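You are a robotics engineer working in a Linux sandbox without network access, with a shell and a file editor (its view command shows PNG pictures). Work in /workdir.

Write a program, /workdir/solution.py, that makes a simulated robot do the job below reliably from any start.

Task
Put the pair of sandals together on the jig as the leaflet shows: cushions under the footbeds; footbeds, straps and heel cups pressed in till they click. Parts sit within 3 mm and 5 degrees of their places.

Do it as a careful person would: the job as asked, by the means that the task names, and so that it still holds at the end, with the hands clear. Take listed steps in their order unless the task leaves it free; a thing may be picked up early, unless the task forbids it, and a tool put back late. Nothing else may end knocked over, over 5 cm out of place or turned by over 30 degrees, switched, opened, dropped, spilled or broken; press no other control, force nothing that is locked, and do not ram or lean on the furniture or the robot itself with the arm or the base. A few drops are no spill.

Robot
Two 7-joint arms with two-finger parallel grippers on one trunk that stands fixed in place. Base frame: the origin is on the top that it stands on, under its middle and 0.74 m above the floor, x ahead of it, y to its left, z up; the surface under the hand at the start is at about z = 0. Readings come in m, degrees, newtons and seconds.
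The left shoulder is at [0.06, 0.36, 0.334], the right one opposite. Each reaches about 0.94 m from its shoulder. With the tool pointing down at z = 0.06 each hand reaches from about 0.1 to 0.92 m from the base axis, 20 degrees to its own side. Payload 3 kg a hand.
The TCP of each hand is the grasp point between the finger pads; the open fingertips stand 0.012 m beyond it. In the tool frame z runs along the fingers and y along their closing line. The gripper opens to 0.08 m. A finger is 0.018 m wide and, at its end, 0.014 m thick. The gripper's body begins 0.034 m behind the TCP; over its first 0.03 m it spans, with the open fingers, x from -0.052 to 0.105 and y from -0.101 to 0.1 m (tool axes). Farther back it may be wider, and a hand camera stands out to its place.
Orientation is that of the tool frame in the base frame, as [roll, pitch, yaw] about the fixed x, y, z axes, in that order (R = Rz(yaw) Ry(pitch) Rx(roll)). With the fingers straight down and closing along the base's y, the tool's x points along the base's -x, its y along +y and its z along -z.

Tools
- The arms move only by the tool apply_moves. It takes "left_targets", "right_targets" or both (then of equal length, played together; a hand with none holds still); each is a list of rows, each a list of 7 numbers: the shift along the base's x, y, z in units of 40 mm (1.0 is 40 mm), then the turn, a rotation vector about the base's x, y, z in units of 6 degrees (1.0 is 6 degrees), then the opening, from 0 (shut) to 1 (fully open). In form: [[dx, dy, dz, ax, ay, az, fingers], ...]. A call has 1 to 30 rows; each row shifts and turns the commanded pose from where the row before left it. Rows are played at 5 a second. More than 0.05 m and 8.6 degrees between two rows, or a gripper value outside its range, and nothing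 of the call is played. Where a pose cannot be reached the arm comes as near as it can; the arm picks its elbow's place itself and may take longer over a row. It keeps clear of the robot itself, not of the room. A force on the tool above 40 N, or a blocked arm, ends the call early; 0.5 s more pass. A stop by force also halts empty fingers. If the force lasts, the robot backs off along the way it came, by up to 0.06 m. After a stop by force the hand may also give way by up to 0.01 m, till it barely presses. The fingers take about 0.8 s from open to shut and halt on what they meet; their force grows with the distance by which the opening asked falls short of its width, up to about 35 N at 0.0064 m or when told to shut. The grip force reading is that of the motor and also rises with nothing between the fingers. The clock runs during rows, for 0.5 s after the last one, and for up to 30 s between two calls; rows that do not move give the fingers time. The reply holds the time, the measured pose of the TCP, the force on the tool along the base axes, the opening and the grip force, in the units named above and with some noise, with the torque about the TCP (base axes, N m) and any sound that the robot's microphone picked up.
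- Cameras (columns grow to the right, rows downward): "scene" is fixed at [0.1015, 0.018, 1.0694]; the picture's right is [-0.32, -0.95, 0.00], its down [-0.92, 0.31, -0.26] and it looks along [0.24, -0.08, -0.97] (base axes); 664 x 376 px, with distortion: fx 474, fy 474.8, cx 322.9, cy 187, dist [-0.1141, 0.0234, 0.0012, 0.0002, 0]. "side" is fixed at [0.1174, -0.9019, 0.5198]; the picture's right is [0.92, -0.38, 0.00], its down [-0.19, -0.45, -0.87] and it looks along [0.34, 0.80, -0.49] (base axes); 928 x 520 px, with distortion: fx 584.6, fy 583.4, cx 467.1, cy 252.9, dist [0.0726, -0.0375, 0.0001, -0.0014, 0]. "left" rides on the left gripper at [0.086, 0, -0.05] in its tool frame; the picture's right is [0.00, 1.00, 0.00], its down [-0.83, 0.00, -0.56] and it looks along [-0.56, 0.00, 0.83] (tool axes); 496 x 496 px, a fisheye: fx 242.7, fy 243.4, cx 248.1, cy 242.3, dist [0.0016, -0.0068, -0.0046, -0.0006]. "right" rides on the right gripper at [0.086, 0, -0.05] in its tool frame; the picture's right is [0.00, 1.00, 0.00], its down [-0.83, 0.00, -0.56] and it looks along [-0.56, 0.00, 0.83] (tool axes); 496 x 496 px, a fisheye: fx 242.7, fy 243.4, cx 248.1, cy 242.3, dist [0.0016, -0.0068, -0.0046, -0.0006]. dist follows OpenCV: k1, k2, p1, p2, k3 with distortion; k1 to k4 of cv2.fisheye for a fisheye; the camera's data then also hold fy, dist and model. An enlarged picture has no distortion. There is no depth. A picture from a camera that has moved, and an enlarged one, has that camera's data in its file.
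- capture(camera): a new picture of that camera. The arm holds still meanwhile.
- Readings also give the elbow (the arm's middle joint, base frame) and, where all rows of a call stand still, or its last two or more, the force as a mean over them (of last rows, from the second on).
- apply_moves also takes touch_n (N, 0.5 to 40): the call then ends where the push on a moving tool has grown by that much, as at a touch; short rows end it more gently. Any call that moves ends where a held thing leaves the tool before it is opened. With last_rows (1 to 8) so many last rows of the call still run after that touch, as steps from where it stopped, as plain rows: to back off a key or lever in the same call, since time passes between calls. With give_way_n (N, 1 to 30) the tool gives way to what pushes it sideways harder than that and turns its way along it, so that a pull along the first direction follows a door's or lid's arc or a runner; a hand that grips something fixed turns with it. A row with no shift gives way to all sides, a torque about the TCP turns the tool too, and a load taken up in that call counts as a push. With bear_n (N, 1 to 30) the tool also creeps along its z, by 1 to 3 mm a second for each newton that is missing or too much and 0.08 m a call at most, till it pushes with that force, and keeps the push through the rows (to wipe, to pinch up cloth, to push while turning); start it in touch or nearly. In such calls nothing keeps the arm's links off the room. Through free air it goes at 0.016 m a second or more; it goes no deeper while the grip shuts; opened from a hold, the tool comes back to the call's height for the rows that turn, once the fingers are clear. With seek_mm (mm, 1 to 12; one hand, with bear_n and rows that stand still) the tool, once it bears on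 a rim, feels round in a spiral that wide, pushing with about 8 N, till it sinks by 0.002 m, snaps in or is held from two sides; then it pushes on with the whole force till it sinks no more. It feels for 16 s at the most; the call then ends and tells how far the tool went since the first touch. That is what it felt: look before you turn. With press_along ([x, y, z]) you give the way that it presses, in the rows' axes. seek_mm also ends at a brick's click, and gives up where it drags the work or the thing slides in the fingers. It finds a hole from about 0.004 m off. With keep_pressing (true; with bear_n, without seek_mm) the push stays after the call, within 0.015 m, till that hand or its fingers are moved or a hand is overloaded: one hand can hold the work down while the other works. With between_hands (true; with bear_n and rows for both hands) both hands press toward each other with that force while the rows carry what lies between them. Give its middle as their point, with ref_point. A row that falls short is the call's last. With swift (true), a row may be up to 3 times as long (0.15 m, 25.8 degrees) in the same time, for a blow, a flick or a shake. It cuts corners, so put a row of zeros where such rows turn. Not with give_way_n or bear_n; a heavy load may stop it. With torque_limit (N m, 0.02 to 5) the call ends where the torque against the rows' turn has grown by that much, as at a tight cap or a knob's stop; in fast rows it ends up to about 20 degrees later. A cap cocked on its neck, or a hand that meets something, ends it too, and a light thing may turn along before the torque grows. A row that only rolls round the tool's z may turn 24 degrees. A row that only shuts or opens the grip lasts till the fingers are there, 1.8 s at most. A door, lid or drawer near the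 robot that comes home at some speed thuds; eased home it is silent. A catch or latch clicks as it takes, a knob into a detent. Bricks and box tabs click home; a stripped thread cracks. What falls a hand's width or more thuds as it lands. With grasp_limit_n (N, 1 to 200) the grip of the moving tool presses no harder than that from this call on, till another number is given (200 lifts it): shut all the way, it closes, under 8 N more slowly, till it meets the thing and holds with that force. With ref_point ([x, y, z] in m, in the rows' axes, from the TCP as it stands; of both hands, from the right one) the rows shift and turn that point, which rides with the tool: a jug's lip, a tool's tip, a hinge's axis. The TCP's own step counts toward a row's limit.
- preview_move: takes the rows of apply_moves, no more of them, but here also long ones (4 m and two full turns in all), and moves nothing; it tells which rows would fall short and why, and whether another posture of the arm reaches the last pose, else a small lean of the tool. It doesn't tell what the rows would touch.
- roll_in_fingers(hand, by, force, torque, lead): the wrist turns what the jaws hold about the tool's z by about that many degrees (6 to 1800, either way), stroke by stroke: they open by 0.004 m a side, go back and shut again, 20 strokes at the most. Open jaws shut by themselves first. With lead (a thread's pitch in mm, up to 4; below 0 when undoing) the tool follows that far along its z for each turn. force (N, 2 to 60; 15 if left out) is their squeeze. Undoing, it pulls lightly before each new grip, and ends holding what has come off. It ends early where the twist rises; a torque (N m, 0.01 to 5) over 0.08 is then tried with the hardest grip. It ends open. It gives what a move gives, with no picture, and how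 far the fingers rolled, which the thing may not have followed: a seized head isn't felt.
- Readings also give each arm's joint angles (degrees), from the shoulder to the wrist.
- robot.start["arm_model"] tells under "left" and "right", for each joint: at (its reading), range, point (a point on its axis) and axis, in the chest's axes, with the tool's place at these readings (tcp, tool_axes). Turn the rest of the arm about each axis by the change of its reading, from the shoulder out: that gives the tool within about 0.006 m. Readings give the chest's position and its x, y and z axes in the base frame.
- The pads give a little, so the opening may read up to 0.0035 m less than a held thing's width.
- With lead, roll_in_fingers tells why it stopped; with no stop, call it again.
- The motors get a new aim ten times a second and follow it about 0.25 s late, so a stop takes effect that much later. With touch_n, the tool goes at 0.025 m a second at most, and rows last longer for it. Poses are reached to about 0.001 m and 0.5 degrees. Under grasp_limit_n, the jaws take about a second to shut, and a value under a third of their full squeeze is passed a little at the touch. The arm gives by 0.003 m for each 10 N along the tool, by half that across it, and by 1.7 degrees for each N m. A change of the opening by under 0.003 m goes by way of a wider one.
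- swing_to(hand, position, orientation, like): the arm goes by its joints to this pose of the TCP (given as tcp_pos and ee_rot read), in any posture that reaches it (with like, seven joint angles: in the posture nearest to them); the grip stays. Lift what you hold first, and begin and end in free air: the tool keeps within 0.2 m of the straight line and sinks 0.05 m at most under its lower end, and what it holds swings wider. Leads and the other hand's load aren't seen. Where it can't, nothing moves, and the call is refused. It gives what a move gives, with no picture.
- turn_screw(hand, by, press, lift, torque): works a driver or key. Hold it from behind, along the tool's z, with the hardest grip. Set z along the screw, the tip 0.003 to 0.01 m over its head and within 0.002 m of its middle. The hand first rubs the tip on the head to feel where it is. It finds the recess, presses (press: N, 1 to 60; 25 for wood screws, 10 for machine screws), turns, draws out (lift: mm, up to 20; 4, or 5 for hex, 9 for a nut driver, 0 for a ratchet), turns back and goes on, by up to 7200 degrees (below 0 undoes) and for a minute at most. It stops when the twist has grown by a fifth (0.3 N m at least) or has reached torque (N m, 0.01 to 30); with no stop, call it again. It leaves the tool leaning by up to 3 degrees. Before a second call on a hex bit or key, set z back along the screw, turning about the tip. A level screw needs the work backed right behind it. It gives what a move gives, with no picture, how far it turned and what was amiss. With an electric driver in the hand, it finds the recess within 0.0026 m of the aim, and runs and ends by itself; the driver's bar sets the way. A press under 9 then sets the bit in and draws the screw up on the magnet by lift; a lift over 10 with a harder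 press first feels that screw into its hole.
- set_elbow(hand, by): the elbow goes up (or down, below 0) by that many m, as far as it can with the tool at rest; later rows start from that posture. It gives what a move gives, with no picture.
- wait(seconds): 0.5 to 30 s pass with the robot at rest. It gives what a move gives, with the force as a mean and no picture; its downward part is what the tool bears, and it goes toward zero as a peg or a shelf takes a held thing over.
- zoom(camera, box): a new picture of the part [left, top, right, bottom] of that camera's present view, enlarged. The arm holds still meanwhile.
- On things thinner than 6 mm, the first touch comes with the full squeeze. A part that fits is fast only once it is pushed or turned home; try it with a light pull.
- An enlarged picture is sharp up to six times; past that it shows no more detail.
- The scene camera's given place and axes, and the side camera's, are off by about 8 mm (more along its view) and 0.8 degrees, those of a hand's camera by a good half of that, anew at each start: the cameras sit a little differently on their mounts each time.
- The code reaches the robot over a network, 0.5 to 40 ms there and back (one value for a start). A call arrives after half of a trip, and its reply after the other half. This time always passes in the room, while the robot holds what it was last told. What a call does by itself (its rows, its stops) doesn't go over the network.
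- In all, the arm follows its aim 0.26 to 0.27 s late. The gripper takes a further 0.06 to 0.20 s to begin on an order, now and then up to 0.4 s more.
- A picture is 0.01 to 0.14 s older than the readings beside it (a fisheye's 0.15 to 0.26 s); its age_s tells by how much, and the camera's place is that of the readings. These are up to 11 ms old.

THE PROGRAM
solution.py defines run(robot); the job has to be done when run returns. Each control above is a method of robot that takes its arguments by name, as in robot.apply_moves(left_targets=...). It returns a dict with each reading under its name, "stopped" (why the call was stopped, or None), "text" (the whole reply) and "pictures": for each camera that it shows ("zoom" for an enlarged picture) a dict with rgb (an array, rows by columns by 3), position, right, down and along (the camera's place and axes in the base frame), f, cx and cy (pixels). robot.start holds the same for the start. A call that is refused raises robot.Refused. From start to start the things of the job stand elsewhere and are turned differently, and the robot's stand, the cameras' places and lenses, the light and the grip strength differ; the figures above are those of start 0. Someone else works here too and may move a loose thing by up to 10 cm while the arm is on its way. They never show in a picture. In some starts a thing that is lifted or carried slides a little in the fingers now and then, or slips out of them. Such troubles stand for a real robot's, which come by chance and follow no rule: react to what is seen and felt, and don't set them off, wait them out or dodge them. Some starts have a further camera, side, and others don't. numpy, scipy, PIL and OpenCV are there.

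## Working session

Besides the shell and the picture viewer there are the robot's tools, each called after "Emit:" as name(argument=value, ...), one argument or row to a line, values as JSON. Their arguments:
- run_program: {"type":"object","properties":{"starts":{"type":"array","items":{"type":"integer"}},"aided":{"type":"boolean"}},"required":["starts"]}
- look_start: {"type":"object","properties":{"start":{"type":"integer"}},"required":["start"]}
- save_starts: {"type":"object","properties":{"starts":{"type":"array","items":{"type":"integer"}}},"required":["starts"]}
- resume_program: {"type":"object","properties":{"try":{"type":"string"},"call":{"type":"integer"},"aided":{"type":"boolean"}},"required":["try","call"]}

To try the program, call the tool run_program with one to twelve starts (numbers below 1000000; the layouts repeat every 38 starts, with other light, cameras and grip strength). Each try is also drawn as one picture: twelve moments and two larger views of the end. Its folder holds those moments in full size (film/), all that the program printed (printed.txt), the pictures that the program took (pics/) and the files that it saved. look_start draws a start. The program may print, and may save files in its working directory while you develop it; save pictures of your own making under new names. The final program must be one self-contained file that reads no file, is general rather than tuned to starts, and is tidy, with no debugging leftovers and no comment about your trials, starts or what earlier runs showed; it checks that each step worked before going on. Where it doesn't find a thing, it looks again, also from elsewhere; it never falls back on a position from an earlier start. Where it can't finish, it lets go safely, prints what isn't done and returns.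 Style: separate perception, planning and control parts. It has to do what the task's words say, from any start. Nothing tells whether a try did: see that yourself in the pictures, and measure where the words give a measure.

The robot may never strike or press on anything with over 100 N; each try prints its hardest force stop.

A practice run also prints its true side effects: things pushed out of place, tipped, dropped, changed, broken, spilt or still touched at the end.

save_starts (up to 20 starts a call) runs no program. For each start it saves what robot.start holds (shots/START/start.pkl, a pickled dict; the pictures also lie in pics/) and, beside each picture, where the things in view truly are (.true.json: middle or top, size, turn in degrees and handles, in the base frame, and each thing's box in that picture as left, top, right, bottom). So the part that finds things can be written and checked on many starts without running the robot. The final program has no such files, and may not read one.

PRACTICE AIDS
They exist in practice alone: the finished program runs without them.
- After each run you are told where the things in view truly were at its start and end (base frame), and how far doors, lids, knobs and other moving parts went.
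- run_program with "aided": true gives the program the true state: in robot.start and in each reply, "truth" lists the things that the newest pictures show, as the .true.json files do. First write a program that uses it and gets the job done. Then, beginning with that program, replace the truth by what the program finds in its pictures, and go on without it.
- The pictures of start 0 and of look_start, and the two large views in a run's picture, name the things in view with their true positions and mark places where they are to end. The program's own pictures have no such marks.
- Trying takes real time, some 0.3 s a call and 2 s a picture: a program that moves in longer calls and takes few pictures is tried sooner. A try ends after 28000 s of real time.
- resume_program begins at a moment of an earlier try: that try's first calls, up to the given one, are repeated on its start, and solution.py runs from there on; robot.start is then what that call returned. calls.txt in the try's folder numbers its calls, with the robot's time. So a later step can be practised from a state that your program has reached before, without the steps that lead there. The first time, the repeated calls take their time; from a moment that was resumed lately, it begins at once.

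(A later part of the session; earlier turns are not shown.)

```bash
cd /workdir/dev; cat src/20_view.py src/22_fit.py src/24_search.py
```

```text
# ======================================================================================================================
# Perception
# ======================================================================================================================


class Eye:
    """What has been learnt about a hand's camera: the error of its mount, in the tool frame, and its colour cast."""

    def __init__(self):
        self.correction = np.eye(4)
        self.cast = np.zeros(2)


def sample(image, pixels):
    """An image's values at an array of pixel positions."""
    flat = np.ascontiguousarray(pixels, np.float32).reshape(-1, 2)
    rows = np.resize(flat, (len(flat) // 1000 + 1, 1000, 2))
    values = cv2.remap(image, rows, None, cv2.INTER_LINEAR, borderMode=cv2.BORDER_REPLICATE)
    return values.reshape((-1,) + image.shape[2:])[:len(flat)].reshape(pixels.shape[:-1] + image.shape[2:])


def blurred(image, sigma):
    return cv2.GaussianBlur(image, (0, 0), sigma)


class View:
    """A picture from a hand's camera, with the hand's pose and opening."""
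    MIXING = np.float32([(1, -1, 0), (0, -1, 1), (0.3, 0.45, 0.25)])

    def __init__(self, picture, eye, tool, opening):
        axes = Rotation.from_matrix(np.transpose([picture["right"], picture["down"], picture["along"]])).as_matrix()
        self.mount = inverse(tool) @ frame(picture["position"], axes)
        self.eye, self.tool, self.opening = eye, tool, opening
        self.focal = np.array([picture["f"], picture.get("fy", picture["f"])])
        self.centre = np.array([picture["cx"], picture["cy"]])
        self.distortion = picture.get("dist")
        self.rgb = np.asarray(picture["rgb"])
        self.size = np.array(self.rgb.shape[1::-1])

    @property
    def pose(self):
        return self.tool @ self.eye.correction @ self.mount

    @cached_property
    def colours(self):
        """For each pixel log(red / green), log(blue / green) and the log of its brightness."""
        return np.log(self.rgb + np.float32(10)) @ self.MIXING.T

    @cached_property
    def background(self):
        brightness = self.colours[::8, ::8, 2]
        return np.percentile(brightness[brightness >= min(np.log(20), brightness.max())], 60)

    def likeness(self, colour, pixels=None):
        """From 0 to 1, how much all or some pixels look like a colour, allowing for channels that are burnt out."""
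        rgb = self.rgb if pixels is None else sample(self.rgb, pixels)
        mean = np.float32(colour.mean) + np.float32([*self.eye.cast, self.background])
        logs, tint = np.log(rgb + np.float32(10)), np.float32([mean[0], 0, mean[1]])
        burnt = (rgb > 248).any(-1)
        levels = logs[burnt] - tint
        logs[burnt] += (rgb[burnt] > 248) * np.minimum(levels.max(-1, keepdims=True) - levels, 0.3)
        misfit = (logs @ self.MIXING.T - mean) / np.float32(colour.spread)
        return 1 / (1 + (dot(misfit, misfit) / 3) ** 3)

    def project(self, points):
        local = carry(inverse(self.pose), points)
        if self.distortion is None:
            scale = 1 / np.maximum(local[..., 2], 1e-4)
        else:
            radius = length(local[..., :2]) + 1e-9
            angle = np.minimum(np.arctan2(radius, local[..., 2]), 1.5)
            scale = angle * np.polyval([*self.distortion[::-1], 1], angle ** 2) / radius
        return local[..., :2] * scale[..., None] * self.focal + self.centre

    def pixel_size(self, point):
        """The length that one pixel covers at a point."""
        across = unit(np.cross(point - self.pose[:3, 3], self.pose[:3, 1]))
        return MM / length(self.project(point + MM * across) - self.project(point))

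    def shows(self, points, margin=MM):
        """Which points are in the picture and not behind the hand."""
        pixels = self.project(points)
        shown = ((pixels > 3) & (pixels < self.size - 4)).all(-1)
        shown &= unit(points - self.pose[:3, 3]) @ self.pose[:3, 2] > np.cos(64 * DEG)
        start, lens = carry(inverse(self.tool), points[shown]), (self.eye.correction @ self.mount)[:3, 3]
        spans = [crossing(start, lens, low - margin, high + margin)
                 for low, high in hand_boxes(self.opening) if high[0] < lens[0] / 2]
        shown[shown] = np.all([enter >= leave for enter, leave in spans], axis=0)
        return shown

    def sees(self, points, things):
        """Which points it shows, and not behind one of the things."""
        seen = self.shows(points)
        seen[seen] = in_sight(points[seen], self.pose[:3, 3], things)
        return seen


def in_sight(points, lens, things):
    """Which points none of the things hides from a lens."""
    seen = np.ones(len(points), bool)
    for thing in things:
        shape, inward = thing.kind.shape, inverse(thing.pose)
        start, end = carry(inward, points), carry(inward, lens)
        enter, leave = crossing(start, end, *shape.bounds)
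        near = seen & (enter < leave)
        if near.any():
            shares = np.linspace(enter[near], leave[near], 30)[..., None]
            seen[near] = ~shape.contains(start[near] + shares * (end - start[near])).any(0)
    return seen


# A match of a model with pictures: the shares of its edges that were met, of its colour and of it that was in sight.
Match = namedtuple("Match", "pose edges colour sight")
# What was found across a model's edges: their points, how a shift of each moves it across its edge in the picture,
# and for each the distances and strengths of the edges in the picture near it.
Trace = namedtuple("Trace", "points pulls distances strengths")


def facing_edges(shape, pose, lens, every=1):
    """A shape's edges that may show from a lens: points, directions, outward normals, styles and which are outlines."""
    points, along, normal_a, normal_b = (shape.edges[::every] @ pose[:3, :3].T).transpose(1, 0, 2)
    points, styles = points + pose[:3, 3], shape.styles[::every]
    faces_a, faces_b = dot(normal_a, lens - points) > 0, dot(normal_b, lens - points) > 0
    outline = faces_a != faces_b
    keep = outline | (faces_a & ((dot(normal_a, normal_b) < 0.7) | (styles == DRAWN)))
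    return points[keep], along[keep], unit(normal_a + normal_b)[keep], styles[keep], outline[keep]


def trace_edges(view, thing, others, scale):
    """Searches across each visible edge of a thing, as far as three times a scale, for edges in the picture."""
    lens = view.pose[:3, 3]
    points, along, outward, styles, _ = facing_edges(thing.kind.shape, thing.pose, lens)
    across = np.cross(along, unit(points - lens))
    seen = view.sees(points + 0.5 * MM * outward, [thing, *others]) & (length(across) > 0.2)
    points, along, across, styles = points[seen], along[seen], across[seen], styles[seen]
    step = scale / 3
    distances = step * np.arange(-11, 12)
    image = blurred(view.colours, max(0.6, 0.8 * step / view.pixel_size(thing.middle)))
    lines = points[:, None] + distances[:, None] * unit(across)[:, None]
    profile = np.mean([sample(image, view.project(lines + aside * MM * along[:, None])) for aside in (-1, 0, 1)], axis=0)
    before, here, after = profile[:, :-4], profile[:, 2:-2], profile[:, 4:]
    contrast = np.where((styles == DRAWN)[:, None], (before + after - 2 * here)[..., 2].clip(0),
                        1.5 * length(profile[:, 3:-1] - profile[:, 1:-3]))
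    before, here, after = contrast[:, :-2], contrast[:, 1:-1], contrast[:, 2:]
    peaks = (here > before) & (here >= after)
    distances = distances[3:-3] + step * (after - before) / np.where(peaks, 4 * here - 2 * before - 2 * after, np.inf)
    strengths = peaks * here ** 2 / (here ** 2 + 0.07 ** 2) * here / (here.max(1, keepdims=True) + 1e-6)
    return Trace(points, across, distances, strengths)


def leverage(pivot, trace):
    """How far each edge moves across itself for a shift along or a turn about each axis of a pivot."""
    pulls = unit(trace.pulls) @ pivot[:3, :3]
    return np.c_[pulls, np.cross(carry(inverse(pivot), trace.points), pulls)]


def align(views, thing, others, loose, reach, pivot=None, mount_play=np.zeros(6)):
    """Fits a thing's edges to pictures in which they lie within a reach of where they are expected.

    loose tells how far it may be off along and about the axes of the pivot (by default the base's, at its middle).
    With mount_play the error of the camera's mount is fitted as well.
    """
    pivot = frame(thing.middle) if pivot is None else pivot
    spread, state, eye = np.r_[loose, mount_play], np.zeros(12), views[0].eye
    spread[5] *= thing.kind.turns <= 2
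    correction, trial = eye.correction, Thing(thing.kind, thing.pose)
    finest = max(0.4 * MM, 1.3 * min(view.pixel_size(thing.middle) for view in views))
    coarsest = max(reach / 2, finest)
    for scale in [*np.geomspace(coarsest, finest, 2 + int(2 * np.log(coarsest / finest))), finest]:
        traces = [trace_edges(view, trial, others, scale) for view in views]
        slopes = spread * np.concatenate([np.c_[leverage(pivot, trace), -leverage(view.tool, trace)]
                                          for view, trace in zip(views, traces)]) / scale
        _, pulls, distances, strengths = map(np.concatenate, zip(*traces))
        targets, sizes = distances / scale + (slopes @ state)[:, None], length(pulls)
        for width in (1.5, 1.2, 1, 1, 0.8, 0.8):
            nearness = strengths * np.exp(-0.5 * ((targets - (slopes @ state)[:, None]) / width) ** 2)
            total = nearness.sum(1) + 1e-9
            weighted = slopes.T * (sizes * total / (total + 0.15) * 120 / (len(sizes) + 120))
            state = np.linalg.solve(weighted @ slopes + np.eye(12), weighted @ (dot(nearness, targets) / total))
        trial.pose = pivot @ nudge((spread * state)[:6]) @ inverse(pivot) @ thing.pose
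        eye.correction = nudge((spread * state)[6:]) @ correction
    met = (strengths * np.exp(-0.5 * (distances / max(finest, 0.8 * MM)) ** 2)).max(1, initial=0)
    core = carry(trial.pose, thing.kind.shape.core)
    colours = np.concatenate([view.likeness(thing.kind.colour, view.project(core))[view.sees(core, others)]
                              for view in views])
    return Match(trial.pose, met @ sizes / (sizes.sum() + 1), colours.sum() / (len(colours) + 1),
                 len(colours) / len(core) / len(views))


def play(x=0, y=0, z=0, roll=0, pitch=0, yaw=0):
    """How far a pose may be off, given in mm and degrees."""
    return np.array([x * MM, y * MM, z * MM, roll * DEG, pitch * DEG, yaw * DEG])


def colour_cast(views):
    """The colour cast of a camera, from the commonest colour of the table under it."""
    found = []
    for view in views:
        ground = lattice(np.arange(0.05, 0.65, 0.01), view.pose[1, 3] + np.arange(-0.4, 0.4, 0.01), [0])
        pixels = view.project(ground[view.shows(ground)])
        colours = sample(view.colours, pixels)
        lit = (sample(view.rgb, pixels).max(-1) < 245) & (colours[:, 2] > np.percentile(colours[:, 2], 20))
        found.append(colours[lit, :2] - TABLE.mean[:2])
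    casts = np.concatenate(found)
    tried = casts[::len(casts) // 400 + 1]
    near = length(casts - tried[:, None]) < 0.025
    return casts[near[(near.sum(1) * np.exp(-dot(tried, tried) / 0.2 ** 2)).argmax()]].mean(0)


class Search:
    """Finds poses in which a kind of part, lying on a level surface, agrees roughly with a picture."""
    STEP, CELL = 4 * MM, 40 * MM
    SHIFTS = lattice(*[np.arange(STEP - CELL, CELL, 2 * STEP) / 2] * 2, [0])

    def __init__(self, view, low, high):
        self.view = view
        counts = np.maximum(1, np.round((np.subtract(high, low)[:2]) / self.CELL))
        middle = np.add(low, high) / 2
        self.cells = middle * (1, 1, 0) + self.CELL * lattice(*[np.arange(n) - (n - 1) / 2 for n in counts], [0])
        self.pixel = view.pixel_size(middle)
        self.sigma = max(1, 2.5 * MM / self.pixel)
        dx, dy = self.slopes(view.colours, max(0.6, self.sigma / 3))
        energy = dot(dx, dx) + dot(dy, dy) + 0.08 ** 2
        self.ridges = blurred(np.dstack([dot(dx, dx) - dot(dy, dy), 2 * dot(dx, dy)]) / energy[..., None], 0.7 * self.sigma)

    @staticmethod
    def slopes(image, sigma):
        """An image's slopes along its rows and columns, such that a step of one gives one."""
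        image = blurred(image, sigma)
        return [cv2.Sobel(image, -1, *order, scale=np.hypot(sigma, 0.7) * np.sqrt(2 * np.pi) / 8) for order in ((1, 0), (0, 1))]

    def proposals(self, kind, floors=(0,)):
        """Scores and poses, the best first and no two alike."""
        view, shape = self.view, kind.shape
        likeness = view.likeness(kind.colour)
        features = np.dstack([self.ridges, *self.slopes(likeness, self.sigma)])
        likeness = cv2.dilate(blurred(likeness, 0.4 * self.sigma), np.ones((int(8 * MM / self.pixel) | 1,) * 2, np.uint8))
        core, found = shape.core[::len(shape.core) // 25 + 1], []
        for (index, rest), floor in product(enumerate(rests(kind)), floors):
            period = 2 * np.pi / (1 if index else kind.turns)
            yaws = np.linspace(0, period, int(period * shape.radius / (8 * MM)) + 1, endpoint=False)
            poses = np.array([frame((0, 0, floor), rotation) @ rest for rotation in turn(2, yaws)])
            cores = core @ poses[:, :3, :3].transpose(0, 2, 1) + poses[:, None, :3, 3]
            for cell in self.cells[view.shows(self.cells)]:
                middle = cell + cores.mean((0, 1))
                moves = view.project(middle + self.SHIFTS) - view.project(middle)
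                if sample(likeness, view.project(middle) + moves * 2.2).max() < 0.4:
                    continue
                tints = sample(likeness, view.project(cell + cores)[:, None] + moves[3::7, None]).mean(-1).max(1)
                chosen = np.argsort(-tints)[:min(24, (tints > max(0.45, 0.8 * tints.max())).sum())]
                for pose in frame(cell) @ poses[chosen]:
                    scores = self.scores(shape, pose, moves, features)
                    found.append((scores.max(), frame(self.SHIFTS[scores.argmax()]) @ pose))
        distinct = []
        for score, pose in sorted(found, key=lambda entry: -entry[0])[:150]:
            if not any(np.all(np.less(deviation(kind, pose, other), (12 * MM, 20 * DEG))) for _, other in distinct):
                distinct.append((score, pose))
            if len(distinct) == 12:
                break
        return distinct

    def scores(self, shape, pose, moves, features):
        """For each move of a model in the picture, how well edges and the border of its colour follow its own."""
        lens = self.view.pose[:3, 3]
        points, along, outward, styles, outline = facing_edges(shape, pose, lens, 3 if len(shape.edges) > 300 else 2)
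        across = np.cross(along, unit(points - lens))
        sizes = length(across)
        across *= np.sign(dot(across, outward) + 1e-9)[:, None]
        pixels, ahead, outside = self.view.project(np.array([points, points + MM * along, points + MM * across]))
        normals = unit(ahead - pixels)[:, ::-1] * (1, -1)
        x, y = normals.T * np.sign(dot(normals, outside - pixels))
        border = sizes * outline * (styles == TINTED)
        weights = np.c_[np.c_[x * x - y * y, 2 * x * y] * (sizes / sizes.sum())[:, None],
                        np.c_[-x, -y] * (border / border.sum())[:, None]]
        return sample(features, pixels + moves[:, None]).reshape(len(moves), -1) @ weights.ravel().astype(np.float32)

    def matches(self, kind, others, floors, loose):
        """The best few proposals, each fitted closely."""
        return [align([self.view], Thing(kind, pose), others, loose, 5 * MM) for _, pose in self.proposals(kind, floors)[:6]]
```

```bash
cd /workdir/dev; cat src/26_stereo.py src/40_kin.py src/45_plan.py
```

```text
def relief(views):
    """Points on all that stands up from the table, from pictures taken a few centimetres apart.

    The pictures are laid on level planes, one height after the other; a point lies where they agree best.
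    """
    lens, fine = views[0].pose[:3, 3], 8
    xs, ys = np.arange(-0.16, 1.3, 0.016), lens[1] + np.arange(-0.32, 0.32, 0.016)
    ground = lattice(xs, ys, [0]).reshape(len(xs), len(ys), 3)
    heights = lens[2] - 1 / np.linspace(1 / (lens[2] + 0.02), 1 / (lens[2] - 0.32), 150)

    def refined(grid):
        return cv2.resize(np.float32(grid), None, fx=fine, fy=fine)

    images = [blurred(view.colours[..., 2], 0.6) for view in views]
    images = [image - blurred(image, 2.5) for image in images]
    costs = []
    for height in heights:
        plane = lens + (ground - lens) * (1 - height / lens[2])
        first, *rest = [cv2.remap(image, refined(view.project(plane)), None, cv2.INTER_LINEAR)
                        for view, image in zip(views, images)]
        costs.append(blurred(sum(np.abs(first - other) for other in rest), 2)[::2, ::2] / len(rest))
    costs, ground = np.array(costs) + 0.003, refined(ground)[::2, ::2]
    height, least = np.float32(heights)[costs.argmin(0)], costs.min(0)
    texture = np.abs(sample(images[0], views[0].project(ground)))
    sure = (least < 0.45 * np.median(costs[::5], axis=0)) & (least < 0.7 * costs[heights < 0.008].min(0))
    sure &= (texture > 0.8 * blurred(texture, 1.5)) & (np.abs(height - cv2.medianBlur(height, 5)) < 0.006)
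    points = lens + (ground[sure] - lens) * (1 - height[sure, None] / lens[2])
    points = points[np.all([view.shows(points, 4 * MM) for view in views], axis=0)]
    return points[cKDTree(points).query_ball_point(points, 0.014, return_length=True) > 7]


def standing(points):
    """Drops specks that hang in the air, and carries what reaches the top of the relief's range further up."""
    if not len(points):
        return points
    cells = ((points - points.min(0)) / 0.015).astype(int)
    filled = np.zeros(cells.max(0) + 1, bool)
    filled[tuple(cells.T)] = True
    lumps = label(filled, np.ones((3, 3, 3)))[0][tuple(cells.T)]
    sizes = np.bincount(lumps)
    points = points[((sizes > 250) | (np.bincount(lumps, points[:, 2] < 0.07) > sizes / 3))[lumps]]
    return points + (points[:, 2:] > 0.31) * Z


def bare_table(view):
    """Points at which a picture shows the table itself."""
    ground = lattice(np.arange(0.1, 0.66, 0.005), view.pose[1, 3] + np.arange(-0.2, 0.2, 0.005), [0])
    return ground[view.shows(ground) & (view.likeness(TABLE, view.project(ground)) > 0.4)]
# ======================================================================================================================
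# Planning
# ======================================================================================================================


class Terrain:
    """A height map of all that a hand has to keep clear of."""
    CELL = 2 * MM
    CORNER = np.array([-0.3, -1.15])
    SIZE = np.array([650, 1150])

    def __init__(self, points):
        self.height = np.zeros(self.SIZE, np.float32)
        np.maximum.at(self.height, self.cells(points), points[:, 2])
        self._grown = {}

    @classmethod
    def cells(cls, points):
        index = np.clip(((points[..., :2] - cls.CORNER) / cls.CELL).astype(int), 0, cls.SIZE - 1)
        return index[..., 0], index[..., 1]

    def grown(self, margin):
        if margin not in self._grown:
            cells = round(margin / self.CELL)
            square = round(0.45 * cells)
            height = cv2.dilate(self.height, np.ones((2 * square + 1,) * 2, np.uint8))
            cross = cv2.getStructuringElement(cv2.MORPH_CROSS, (3, 3))
            self._grown[margin] = cv2.dilate(height, cross, iterations=cells - square)
        return self._grown[margin]

    def headroom(self, points, margin):
        """How far each point is above the highest thing within a margin around it."""
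        return points[..., 2] - self.grown(margin)[self.cells(points)]


class Chain:
    """The kinematics of one arm, and balls that cover its links."""
    UPPER, BEND, FORE, WRIST, HAND = 0.316, 0.0825, 0.384, 0.088, 0.207
    LINKS = ((2, (0, 0, 0)), (1, (0, 0, 0)), (2, (0, 0, UPPER)), (1, (BEND, 0, 0)), (2, (-BEND, 0, FORE)),
             (1, (0, 0, 0)), (2, (-WRIST, 0, HAND)))
    # Each ball: the joint that carries it, its place in that joint's frame and its radius, in mm.
    BALLS = np.array([
        (1, 0, 77, 0, 65), (1, 0, -77, 0, 65), (1, 0, 0, 0, 62), (1, 0, 0, 110, 60), (1, 0, 0, 210, 60),
        (3, 0, 50, 0, 62), (3, 0, -50, 0, 62), (3, -82, 0, 90, 60), (3, -82, 0, 180, 58),
        (4, 0, 75, -100, 35), (4, 0, -75, -100, 35), (4, 0, 75, 0, 52), (4, 0, -75, 0, 52), (5, 0, 0, 0, 50),
        (6, 0, 0, -225, 46), (6, 0, 0, -180, 46), (6, 0, 0, -130, 46), (6, -62, 0, -125, 27),
        (6, 0, 66, -70, 40), (6, 0, -66, -70, 40), (6, -12, 0, -68, 42), (6, 88, 0, -65, 24),
        (6, 0, 35, -15, 14), (6, 0, -35, -15, 14)])
    RADII = BALLS[:, 4] * MM
    SHOULDER, BEYOND_SHOULDER, BEYOND_ELBOW = slice(0, 3), slice(5, 17), slice(11, None)
    COLUMN = MM * np.array([(0, 0, -90, 57), (0, 0, -150, 57), (0, 0, -210, 58), (0, 0, -280, 62), (-75, 0, -285, 72)])

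    def __init__(self, model, chest):
        self.shoulder = np.add(model["point"][0], chest)
        sense = np.sign(model["axis"][0][2])
        self.signs = np.array([sense, 1, sense, 1, sense, 1, sense])
        self.limits = np.sort(np.radians(model["range"]) * self.signs[:, None], axis=1)
        self.column = self.COLUMN + np.append(self.shoulder, 0)

    def joints(self, postures):
        """The places and the axes of all joints' frames; the last one is the tool's."""
        postures = np.atleast_2d(postures)
        places, axes = [], []
        place, rotation = np.tile(self.shoulder, (len(postures), 1)), np.eye(3)
        for (axis, offset), angle in zip(self.LINKS, postures.T):
            place, rotation = place + rotation @ np.array(offset, float), rotation @ turn(axis, angle)
            places.append(place)
            axes.append(rotation)
        return np.stack(places, 1), np.stack(axes, 1)

    def tool(self, posture):
        places, axes = self.joints(posture)
        return frame(places[0, -1], axes[0, -1])

    def balls(self, postures):
        places, axes = self.joints(postures)
        joint = self.BALLS[:, 0]
        return places[:, joint] + np.einsum("nkij,kj->nki", axes[:, joint], self.BALLS[:, 1:4] * MM)

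    def postures(self, tool):
        """All postures that give a tool pose, in closed form for each of many angles of the last joint."""
        q7 = np.arange(*self.limits[6], 3 * DEG)
        hand = tool[:3, :3] @ turn(2, -q7)
        wrist = carry(tool, (0, 0, -self.HAND)) + self.WRIST * hand[:, :, 0]
        back = np.einsum("nji,nj->ni", hand, self.shoulder - wrist)
        upper, fore = np.hypot(self.BEND, self.UPPER), np.hypot(self.BEND, self.FORE)
        found = []
        with np.errstate(invalid="ignore", divide="ignore"):
            q4 = (np.arctan(self.BEND / self.UPPER) + np.arctan(self.BEND / self.FORE)
                  + np.arccos((dot(back, back) - upper ** 2 - fore ** 2) / (2 * upper * fore)))
            folded = -(np.array([-self.BEND, 0, self.FORE]) + turn(1, -q4) @ np.array([self.BEND, 0, self.UPPER]))
            for wrist_side, shoulder_side in product((1, -1), repeat=2):
                q6 = (wrist_side * np.arccos(folded[:, 2] / np.hypot(back[:, 0], back[:, 2]))
                      - np.arctan2(back[:, 0], back[:, 2]))
                rolled = np.einsum("nij,nj->ni", turn(1, q6), back)
                q5 = np.arctan2(0, folded[:, 0]) - np.arctan2(rolled[:, 1], rolled[:, 0])
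                arm = hand @ turn(1, -q6) @ turn(2, -q5) @ turn(1, -q4)
                q1 = np.arctan2(shoulder_side * arm[:, 1, 2], shoulder_side * arm[:, 0, 2])
                q2 = shoulder_side * np.arccos(arm[:, 2, 2].clip(-1, 1))
                q3 = np.arctan2(shoulder_side * arm[:, 2, 1], -shoulder_side * arm[:, 2, 0])
                q5, q6 = (np.array([q5, q6]) + np.pi) % (2 * np.pi) - np.pi
                found.append(np.c_[q1, q2, q3, q4, q5, q6, q7])
            found = np.concatenate(found)
            return found[(self.slack(found) > 2 * DEG).all(1)]

    def slack(self, postures):
        """How far each joint is from the nearer of its ends."""
        return np.minimum(postures - self.limits[:, 0], self.limits[:, 1] - postures)


def gap(centres, radii, other_centres, other_radii):
    """The least distance between two sets of balls, for each of many arrangements."""
    apart = length(centres[..., :, None, :] - other_centres[..., None, :, :])
    return (apart - radii[:, None] - other_radii).min((-1, -2))


def travel(a, b):
    """A measure of the time that it takes to go between postures."""
    change = np.abs(a - b)
    return change.max(-1) + 0.2 * change.sum(-1)


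class Pilot:
    """Finds postures and ways for one arm, clear of the terrain, the camera's pole and both arms."""
    POLE = np.array([(0, 0, height, 0.045) for height in np.arange(0.03, 1.1, 0.06)])
    HAND_SKIN = thinned(np.concatenate([finger_skin(0), finger_skin(0.04), finger_skin(WIDEST), PALM_SKIN]), 0.014)

    def __init__(self, chain, terrain, other_chain, other_posture):
        self.chain, self.terrain = chain, terrain
        other_arm = np.c_[other_chain.balls(other_posture)[0], Chain.RADII + 0.02]
        self.fixtures = np.concatenate([self.POLE, other_chain.column, other_arm])

    def body_gap(self, postures):
        """The least distance from the robot's own body, or nothing where the arm meets the terrain."""
        balls, radii, column = self.chain.balls(postures), Chain.RADII, self.chain.column
        near, far, links = Chain.SHOULDER, Chain.BEYOND_ELBOW, Chain.BEYOND_SHOULDER
        least = np.min([gap(balls[:, far], radii[far], balls[:, near], radii[near]),
                        gap(balls[:, far], radii[far], column[:, :3], column[:, 3]),
                        gap(balls[:, 5:], radii[5:], self.fixtures[:, :3], self.fixtures[:, 3])], axis=0)
        return np.where((self.terrain.headroom(balls[:, links], 0.06) > radii[links]).all(1), least, 0)

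    def rated_postures(self, tool):
        """The usable postures for a tool pose, and how awkward each is."""
        postures = self.chain.postures(tool)
        if not len(postures):
            return postures, np.zeros(0)
        elbow = self.chain.joints(postures)[0][:, 3, 2]
        cost = ((4 / (self.chain.slack(postures) / DEG + 1)).sum(1) + 5 * (elbow.max() - elbow)
                + np.abs(postures) @ (0, 0, 0.12, 0, 0.3, 0, 0))
        best = np.argsort(cost)[:90]
        room = self.body_gap(postures[best])
        usable = room > 0.012
        return postures[best][usable], cost[best][usable] + 2 * np.clip(1 - room[usable] / 0.05, 0, 1) ** 2

    def entry(self, low, high):
        """The postures at the high pose from which the tool can go straight to the low one, with their costs."""
        shift, _ = difference(low, high)
        steps = max(1, round(length(shift) / 0.04))
        postures, cost = self.rated_postures(low)
        for step in range(1, steps + 1):
            if not len(postures):
                break
            above, above_cost = self.rated_postures(frame(shift * step / steps) @ low)
            jump = (np.abs(above[:, None] - postures) * (0.4, 1, 0.4, 1, 1, 1, 1)).max(-1)
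            cost = np.where(jump < 22 * DEG, np.maximum(above_cost[:, None], cost), np.inf).min(1) + 0.05 * above_cost
            postures, cost = above[np.isfinite(cost)], cost[np.isfinite(cost)]
        return postures, cost

    def leg_is_clear(self, start, end, skin, margin):
        postures = np.linspace(start, end, int(np.abs(end - start) @ (22, 26, 14, 20, 8, 10, 4)) + 3)[1:]
        places, axes = self.chain.joints(postures)
        tcp, origin = places[:, -1], self.chain.tool(start)[:3, 3]
        straight = np.linspace(origin, tcp[-1], len(tcp) + 1)[1:]
        if length(tcp - straight).max() > 0.15 or tcp[:, 2].min() < min(origin[2], tcp[-1, 2]) - 0.035:
            return False
        points = skin @ axes[:, -1].transpose(0, 2, 1) + tcp[:, None]
        return self.terrain.headroom(points, margin).min() > margin and self.body_gap(postures).min() > 0.008

    def waypoints(self, start, end, random):
        """Postures through which a way may lead: above both ends, between them and scattered around."""
        found = []
        for posture in (start, end):
            tool = self.chain.tool(posture)
            outward = unit((tool[:3, 3] - self.chain.shoulder) * (1, 1, 0))
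            for up, out in ((0.03, 0), (0.06, 0), (0.12, 0), (0.02, 0.06), (0.06, -0.08)):
                options = self.chain.postures(frame(out * outward) @ raised(tool, up))
                if len(options):
                    found.append(options[travel(options, posture).argmin()])
        lift = DEG * np.array([0, -10, 0, -14, 0, 0, 0])
        found += [start + share * (end - start) + up * lift for share in (0.25, 0.5, 0.75) for up in (0, 0.5, 1, 2)]
        found += [start + random.random() * (end - start) + random.uniform(0, 3) * lift + random.normal(0, 0.3, 7)
                  for _ in range(30)]
        return np.clip(found, self.chain.limits[:, 0] + 5 * DEG, self.chain.limits[:, 1] - 5 * DEG)

    def way(self, start, end, load, random, direct=True):
        """The postures to swing through, with the points of a load given in the tool frame; None if there is no way."""
        skin = np.concatenate([self.HAND_SKIN, load])
        if direct and self.leg_is_clear(start, end, skin, 0.018):
            return [end]
        for margin in (0.018, 0.012, 0.006):
            nodes = np.array([start, end] + [posture for posture in self.waypoints(start, end, random)
                                             if self.leg_is_clear(posture, posture, skin, margin)])
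            costs = travel(nodes[:, None], nodes) + 0.4
            costs[0, 1] *= direct
            checked = set()
            while len(checked) < 250:
                before = dijkstra(costs, indices=0, return_predecessors=True)[1]
                if before[1] < 0:
                    break
                route = [1]
                while route[0]:
                    route.insert(0, before[route[0]])
                legs = list(zip(route, route[1:]))
                for a, b in set(legs) - checked:
                    checked.add((a, b))
                    costs[a, b] *= self.leg_is_clear(nodes[a], nodes[b], skin, margin)
                if all(costs[leg] for leg in legs):
                    return list(nodes[route[1:]])
        return None


PARKED = DEG * np.array([0, -25, 0, 100, 0, 105, 0])
# A stop of the hand: the tool's pose, how far the fingers may open there, how far above it the swings begin and end,
# the postures for that upper pose with their costs, and the cost of the whole.
Stop = namedtuple("Stop", "tool opening lift postures costs cost")
# A transfer of a part, held by one of its holds, from where it lies to a goal pose.
Transfer = namedtuple("Transfer", "cost hand part hold pick place goal")


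def other_hand(hand):
    return HANDS[hand == HANDS[0]]


def cheapest(options):
    return min(filter(None, options), key=lambda option: option.cost, default=None)


class Planner:
    """Plans where a hand takes, puts and looks at things, with the other arm parked and some things left out."""
    TILTS = DEG * np.array([0, 14, -14, 23, -23, 28, -28, 32, -32, 40, -40, 48, -48, 56, -56])
    SPARES = ((14 * MM, 0), (10 * MM, 0.3), (7 * MM, 1.5))
    STEEPEST = 66 * DEG

    def __init__(self, chains, scene, *left_out):
        self.scene, self.things = scene, scene.others(*left_out)
        self.terrain = Terrain(scene.points(*left_out))
        self.pilots = {hand: Pilot(chains[hand], self.terrain, chains[other_hand(hand)], PARKED) for hand in HANDS}
        self._entries = {}

    def room(self, tool, width, leeway=0):
        """The opening with which the hand fits at a pose, and a cost for how tight it is; None where it doesn't fit."""
        palm = carry(tool, PALM_SKIN)
        if lean(tool @ frame(rotation=DOWN)) > self.STEEPEST or self.terrain.headroom(palm, 4 * MM).min() < 2.5 * MM - leeway:
            return None
        tight = 0.5 * sum(self.terrain.headroom(palm, margin).min() < 4 * MM for margin in (8 * MM, 12 * MM, 18 * MM))
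        for spare, cost in self.SPARES:
            opening = min(width + spare, WIDEST)
            fingers = carry(tool, np.concatenate([finger_skin(opening), finger_skin(width + 5 * MM)]))
            if self.terrain.headroom(fingers, 2 * MM).min() > MM - leeway:
                return opening, cost + tight
        return None

    def stop(self, hand, tool, part, width):
        """How a hand gets to a pose at which it holds a part; None where it can't."""
        room = self.room(tool, width)
        if room is None:
            return None
        skin, hand_skin = part.sparse_skin, carry(tool, Pilot.HAND_SKIN)
        depth = max(skin[:, 2].max() - hand_skin[:, 2].min(), -self.terrain.headroom(np.r_[skin, hand_skin], 18 * MM).min())
        lift = np.clip(depth + 26 * MM, 0.05, 0.14)
        key = (hand, *np.round(tool[:3, 3] / 0.004), *np.round(tool[:3, :2].ravel(), 1))
        if key not in self._entries:
            self._entries[key] = self.pilots[hand].entry(tool, raised(tool, lift))
        postures, costs = self._entries[key]
        if not len(postures):
            return None
        hidden = 1 - in_sight(skin + 15 * MM * Z, carry(tool, CAMERA_MOUNT[:3, 3]) + 15 * MM * Z, self.things).mean()
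        return Stop(tool, room[0], lift, postures, costs, room[1] + costs.min() + 2 * hidden)

    def grasp(self, part, hold, axis, tilt, goals):
        """The lowest tool pose for a hold that fits around the part, where it lies and at one of the goals at least."""
        point, width = carry(part.pose, np.multiply(hold.point, MM)), hold.width * MM
        down = unit(axis * axis[2] - Z)
        rotation = np.transpose([np.cross(axis, down), axis, down]) @ turn(1, tilt)
        boxes = np.concatenate([PALM_BOXES + (0, 0, 2.5 * MM), hand_boxes(min(width + 8 * MM, WIDEST))[len(PALM_BOXES):]])
        for rise in np.arange(hold.rise, min(11.6 / np.cos(tilt), 9 / abs(np.sin(tilt) + 1e-9)), 0.7):
            tool = frame(point - rise * MM * down, rotation)
            if self.room(tool, width) and any(self.room(goal @ inverse(part.pose) @ tool, width) for goal in goals):
                skin = carry(inverse(tool), part.skin)
                if not any(np.less(*crossing(skin, skin - 0.2 * rotation[2], *box)).any() for box in boxes):
                    return tool
        return None

    def transfer(self, part, goals, failed=()):
        """The easiest transfer of a part to one of the goal poses, unlike those that failed; None if there is none."""
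        best = None
        options = [(hold.cost + 4.5 * abs(tilt), hold, tilt) for hold in part.kind.holds for tilt in self.TILTS]
        for cost, hold, tilt in sorted(options, key=lambda option: option[0]):
            if best and cost + 1.5 > best.cost:
                break
            count = max(2, part.kind.turns)
            for axis in part.pose[:3, :3] @ turn(2, 2 * np.pi * np.arange(count) / count) @ hold.axis:
                tool = self.grasp(part, hold, axis, tilt, goals) if abs(axis[2]) < 0.7 else None
                for hand in HANDS if tool is not None else ():
                    pick = self.stop(hand, tool, part, hold.width * MM)
                    again = 3 * sum(old.part is part and old.hand == hand and length(difference(old.pick.tool, tool)[1]) < 0.2
                                    for old in failed)
                    if pick is None or (best and cost + again + pick.cost + 0.7 > best.cost):
                        continue
                    for goal in goals:
                        place = self.stop(hand, goal @ inverse(part.pose) @ tool, Thing(part.kind, goal), hold.width * MM)
                        if place:
                            total = cost + again + pick.cost + place.cost + 3 * (1 + place.tool[2, 2])
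                            best = cheapest([best, Transfer(total, hand, part, hold, pick, place, goal)])
        return best

    def to_seat(self, part, seat, failed=()):
        return self.transfer(part, twins(part.kind, raised(seat, part.kind.drop * MM)), failed)

    def free_places(self, kind, rest):
        """Poses on bare table, well clear of all else: for each of some spots in easy reach, a list of turns."""
        jig, bare = self.scene.all_of(JIG)[0].middle, cKDTree(self.scene.bare)
        spots = lattice(np.arange(0.2, 0.62, 0.02), jig[1] + np.arange(-0.5, 0.5, 0.02), [0])
        reach = np.min([length((spots - pilot.chain.shoulder)[:, :2]) for pilot in self.pilots.values()], axis=0)
        crowd = sum(-self.terrain.headroom(spots, margin) for margin in (0.03, 0.06, 0.12, 0.18))
        used = []
        for spot in spots[np.argsort(np.abs(reach - 0.45) + 0.3 * length(spots - jig) + 2 * crowd)]:
            if len(used) < 12 and all(length(spot - other) > 0.05 for other in used):
                poses = [frame(spot, rotation) @ rest for rotation in turn(2, np.arange(12) * 30 * DEG)]
                shadows = [Thing(kind, pose).sparse_skin * (1, 1, 0) for pose in poses]
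                poses = [pose for pose, shadow in zip(poses, shadows) if self.terrain.headroom(shadow, 18 * MM).min() == 0
                         and bare.query(shadow + 15 * MM * unit(shadow - spot))[0].max() < 5 * MM]
                if poses:
                    used.append(spot)
                    yield poses

    def relay(self, part, seat, failed=()):
        """A transfer to a free place from which the part can go to its seat, or else lies nearer to upright."""
        poses = rests(part.kind)
        tipped = lean(part.pose) > 45 * DEG
        for rest in [poses[0]] + [pose for pose in poses[1:] if lean(pose) < lean(part.pose) - 30 * DEG]:
            for goals in self.free_places(part.kind, rest):
                first = self.transfer(part, [raised(goal, 3 * MM * tipped) for goal in goals], failed)
                if first and (rest is not poses[0] or seat is None or self.to_seat(Thing(part.kind, first.goal), seat)):
                    return first
        return None

    def outlook(self, hand, point, distance, earlier=()):
        """Postures, with their costs, from which a hand's camera sees a point, unlike the earlier tool poses."""
        def traits(tool):
            lens = carry(tool, CAMERA_MOUNT[:3, 3])
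            return np.r_[tool[:3, 0], 2 * unit(point - lens) @ tool[:3, :3], 2 * unit(point - lens)]

        options, pilot, known = [], self.pilots[hand], [traits(tool) for tool in earlier]
        for bearing, slant, yaw, pitch in DEG * lattice(range(0, 360, 45), (10, 25, 38), range(0, 360, 45), (0, 25)):
            sight, rotation = turn(2, bearing) @ turn(1, slant) @ Z, turn(2, yaw) @ DOWN @ turn(1, pitch)
            tool = frame(point + distance * sight - rotation @ CAMERA_MOUNT[:3, 3], rotation)
            aside, below, _ = -sight @ rotation @ CAMERA_MOUNT[:3, :3]
            if np.hypot(aside, below + 0.2) < 0.36:
                novelty = min((length(traits(tool) - other) for other in known), default=0)
                options.append((abs(slant - 25 * DEG) + 0.3 * pitch - novelty, tool, sight))
        found = []
        for cost, tool, sight in sorted(options, key=lambda option: option[0]):
            ray = point + np.linspace(0.1, distance, 12)[:, None] * sight
            if min(self.terrain.headroom(carry(tool, Pilot.HAND_SKIN), 0.03).min() - 0.03,
                   self.terrain.headroom(ray, 18 * MM).min()) > 0:
                postures, costs = pilot.rated_postures(tool)
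                if len(postures) and gap(ray, np.zeros(len(ray)), pilot.chain.column[:, :3], pilot.chain.column[:, 3]) > 0:
                    found.append((postures, costs + 3 * cost))
            if len(found) == 6:
                break
        return tuple(map(np.concatenate, zip(*found))) or (np.zeros((0, 7)), np.zeros(0))

    def station(self, hand, y):
        """Postures, with their costs, from which a hand's camera looks down on a strip of the table."""
        rotation = turn(2, -np.sign(self.pilots[hand].chain.shoulder[1]) * 90 * DEG) @ DOWN @ turn(1, 20 * DEG)
        return self.pilots[hand].rated_postures(frame((0.42, y, 0.5) - rotation @ CAMERA_MOUNT[:3, 3], rotation))
```

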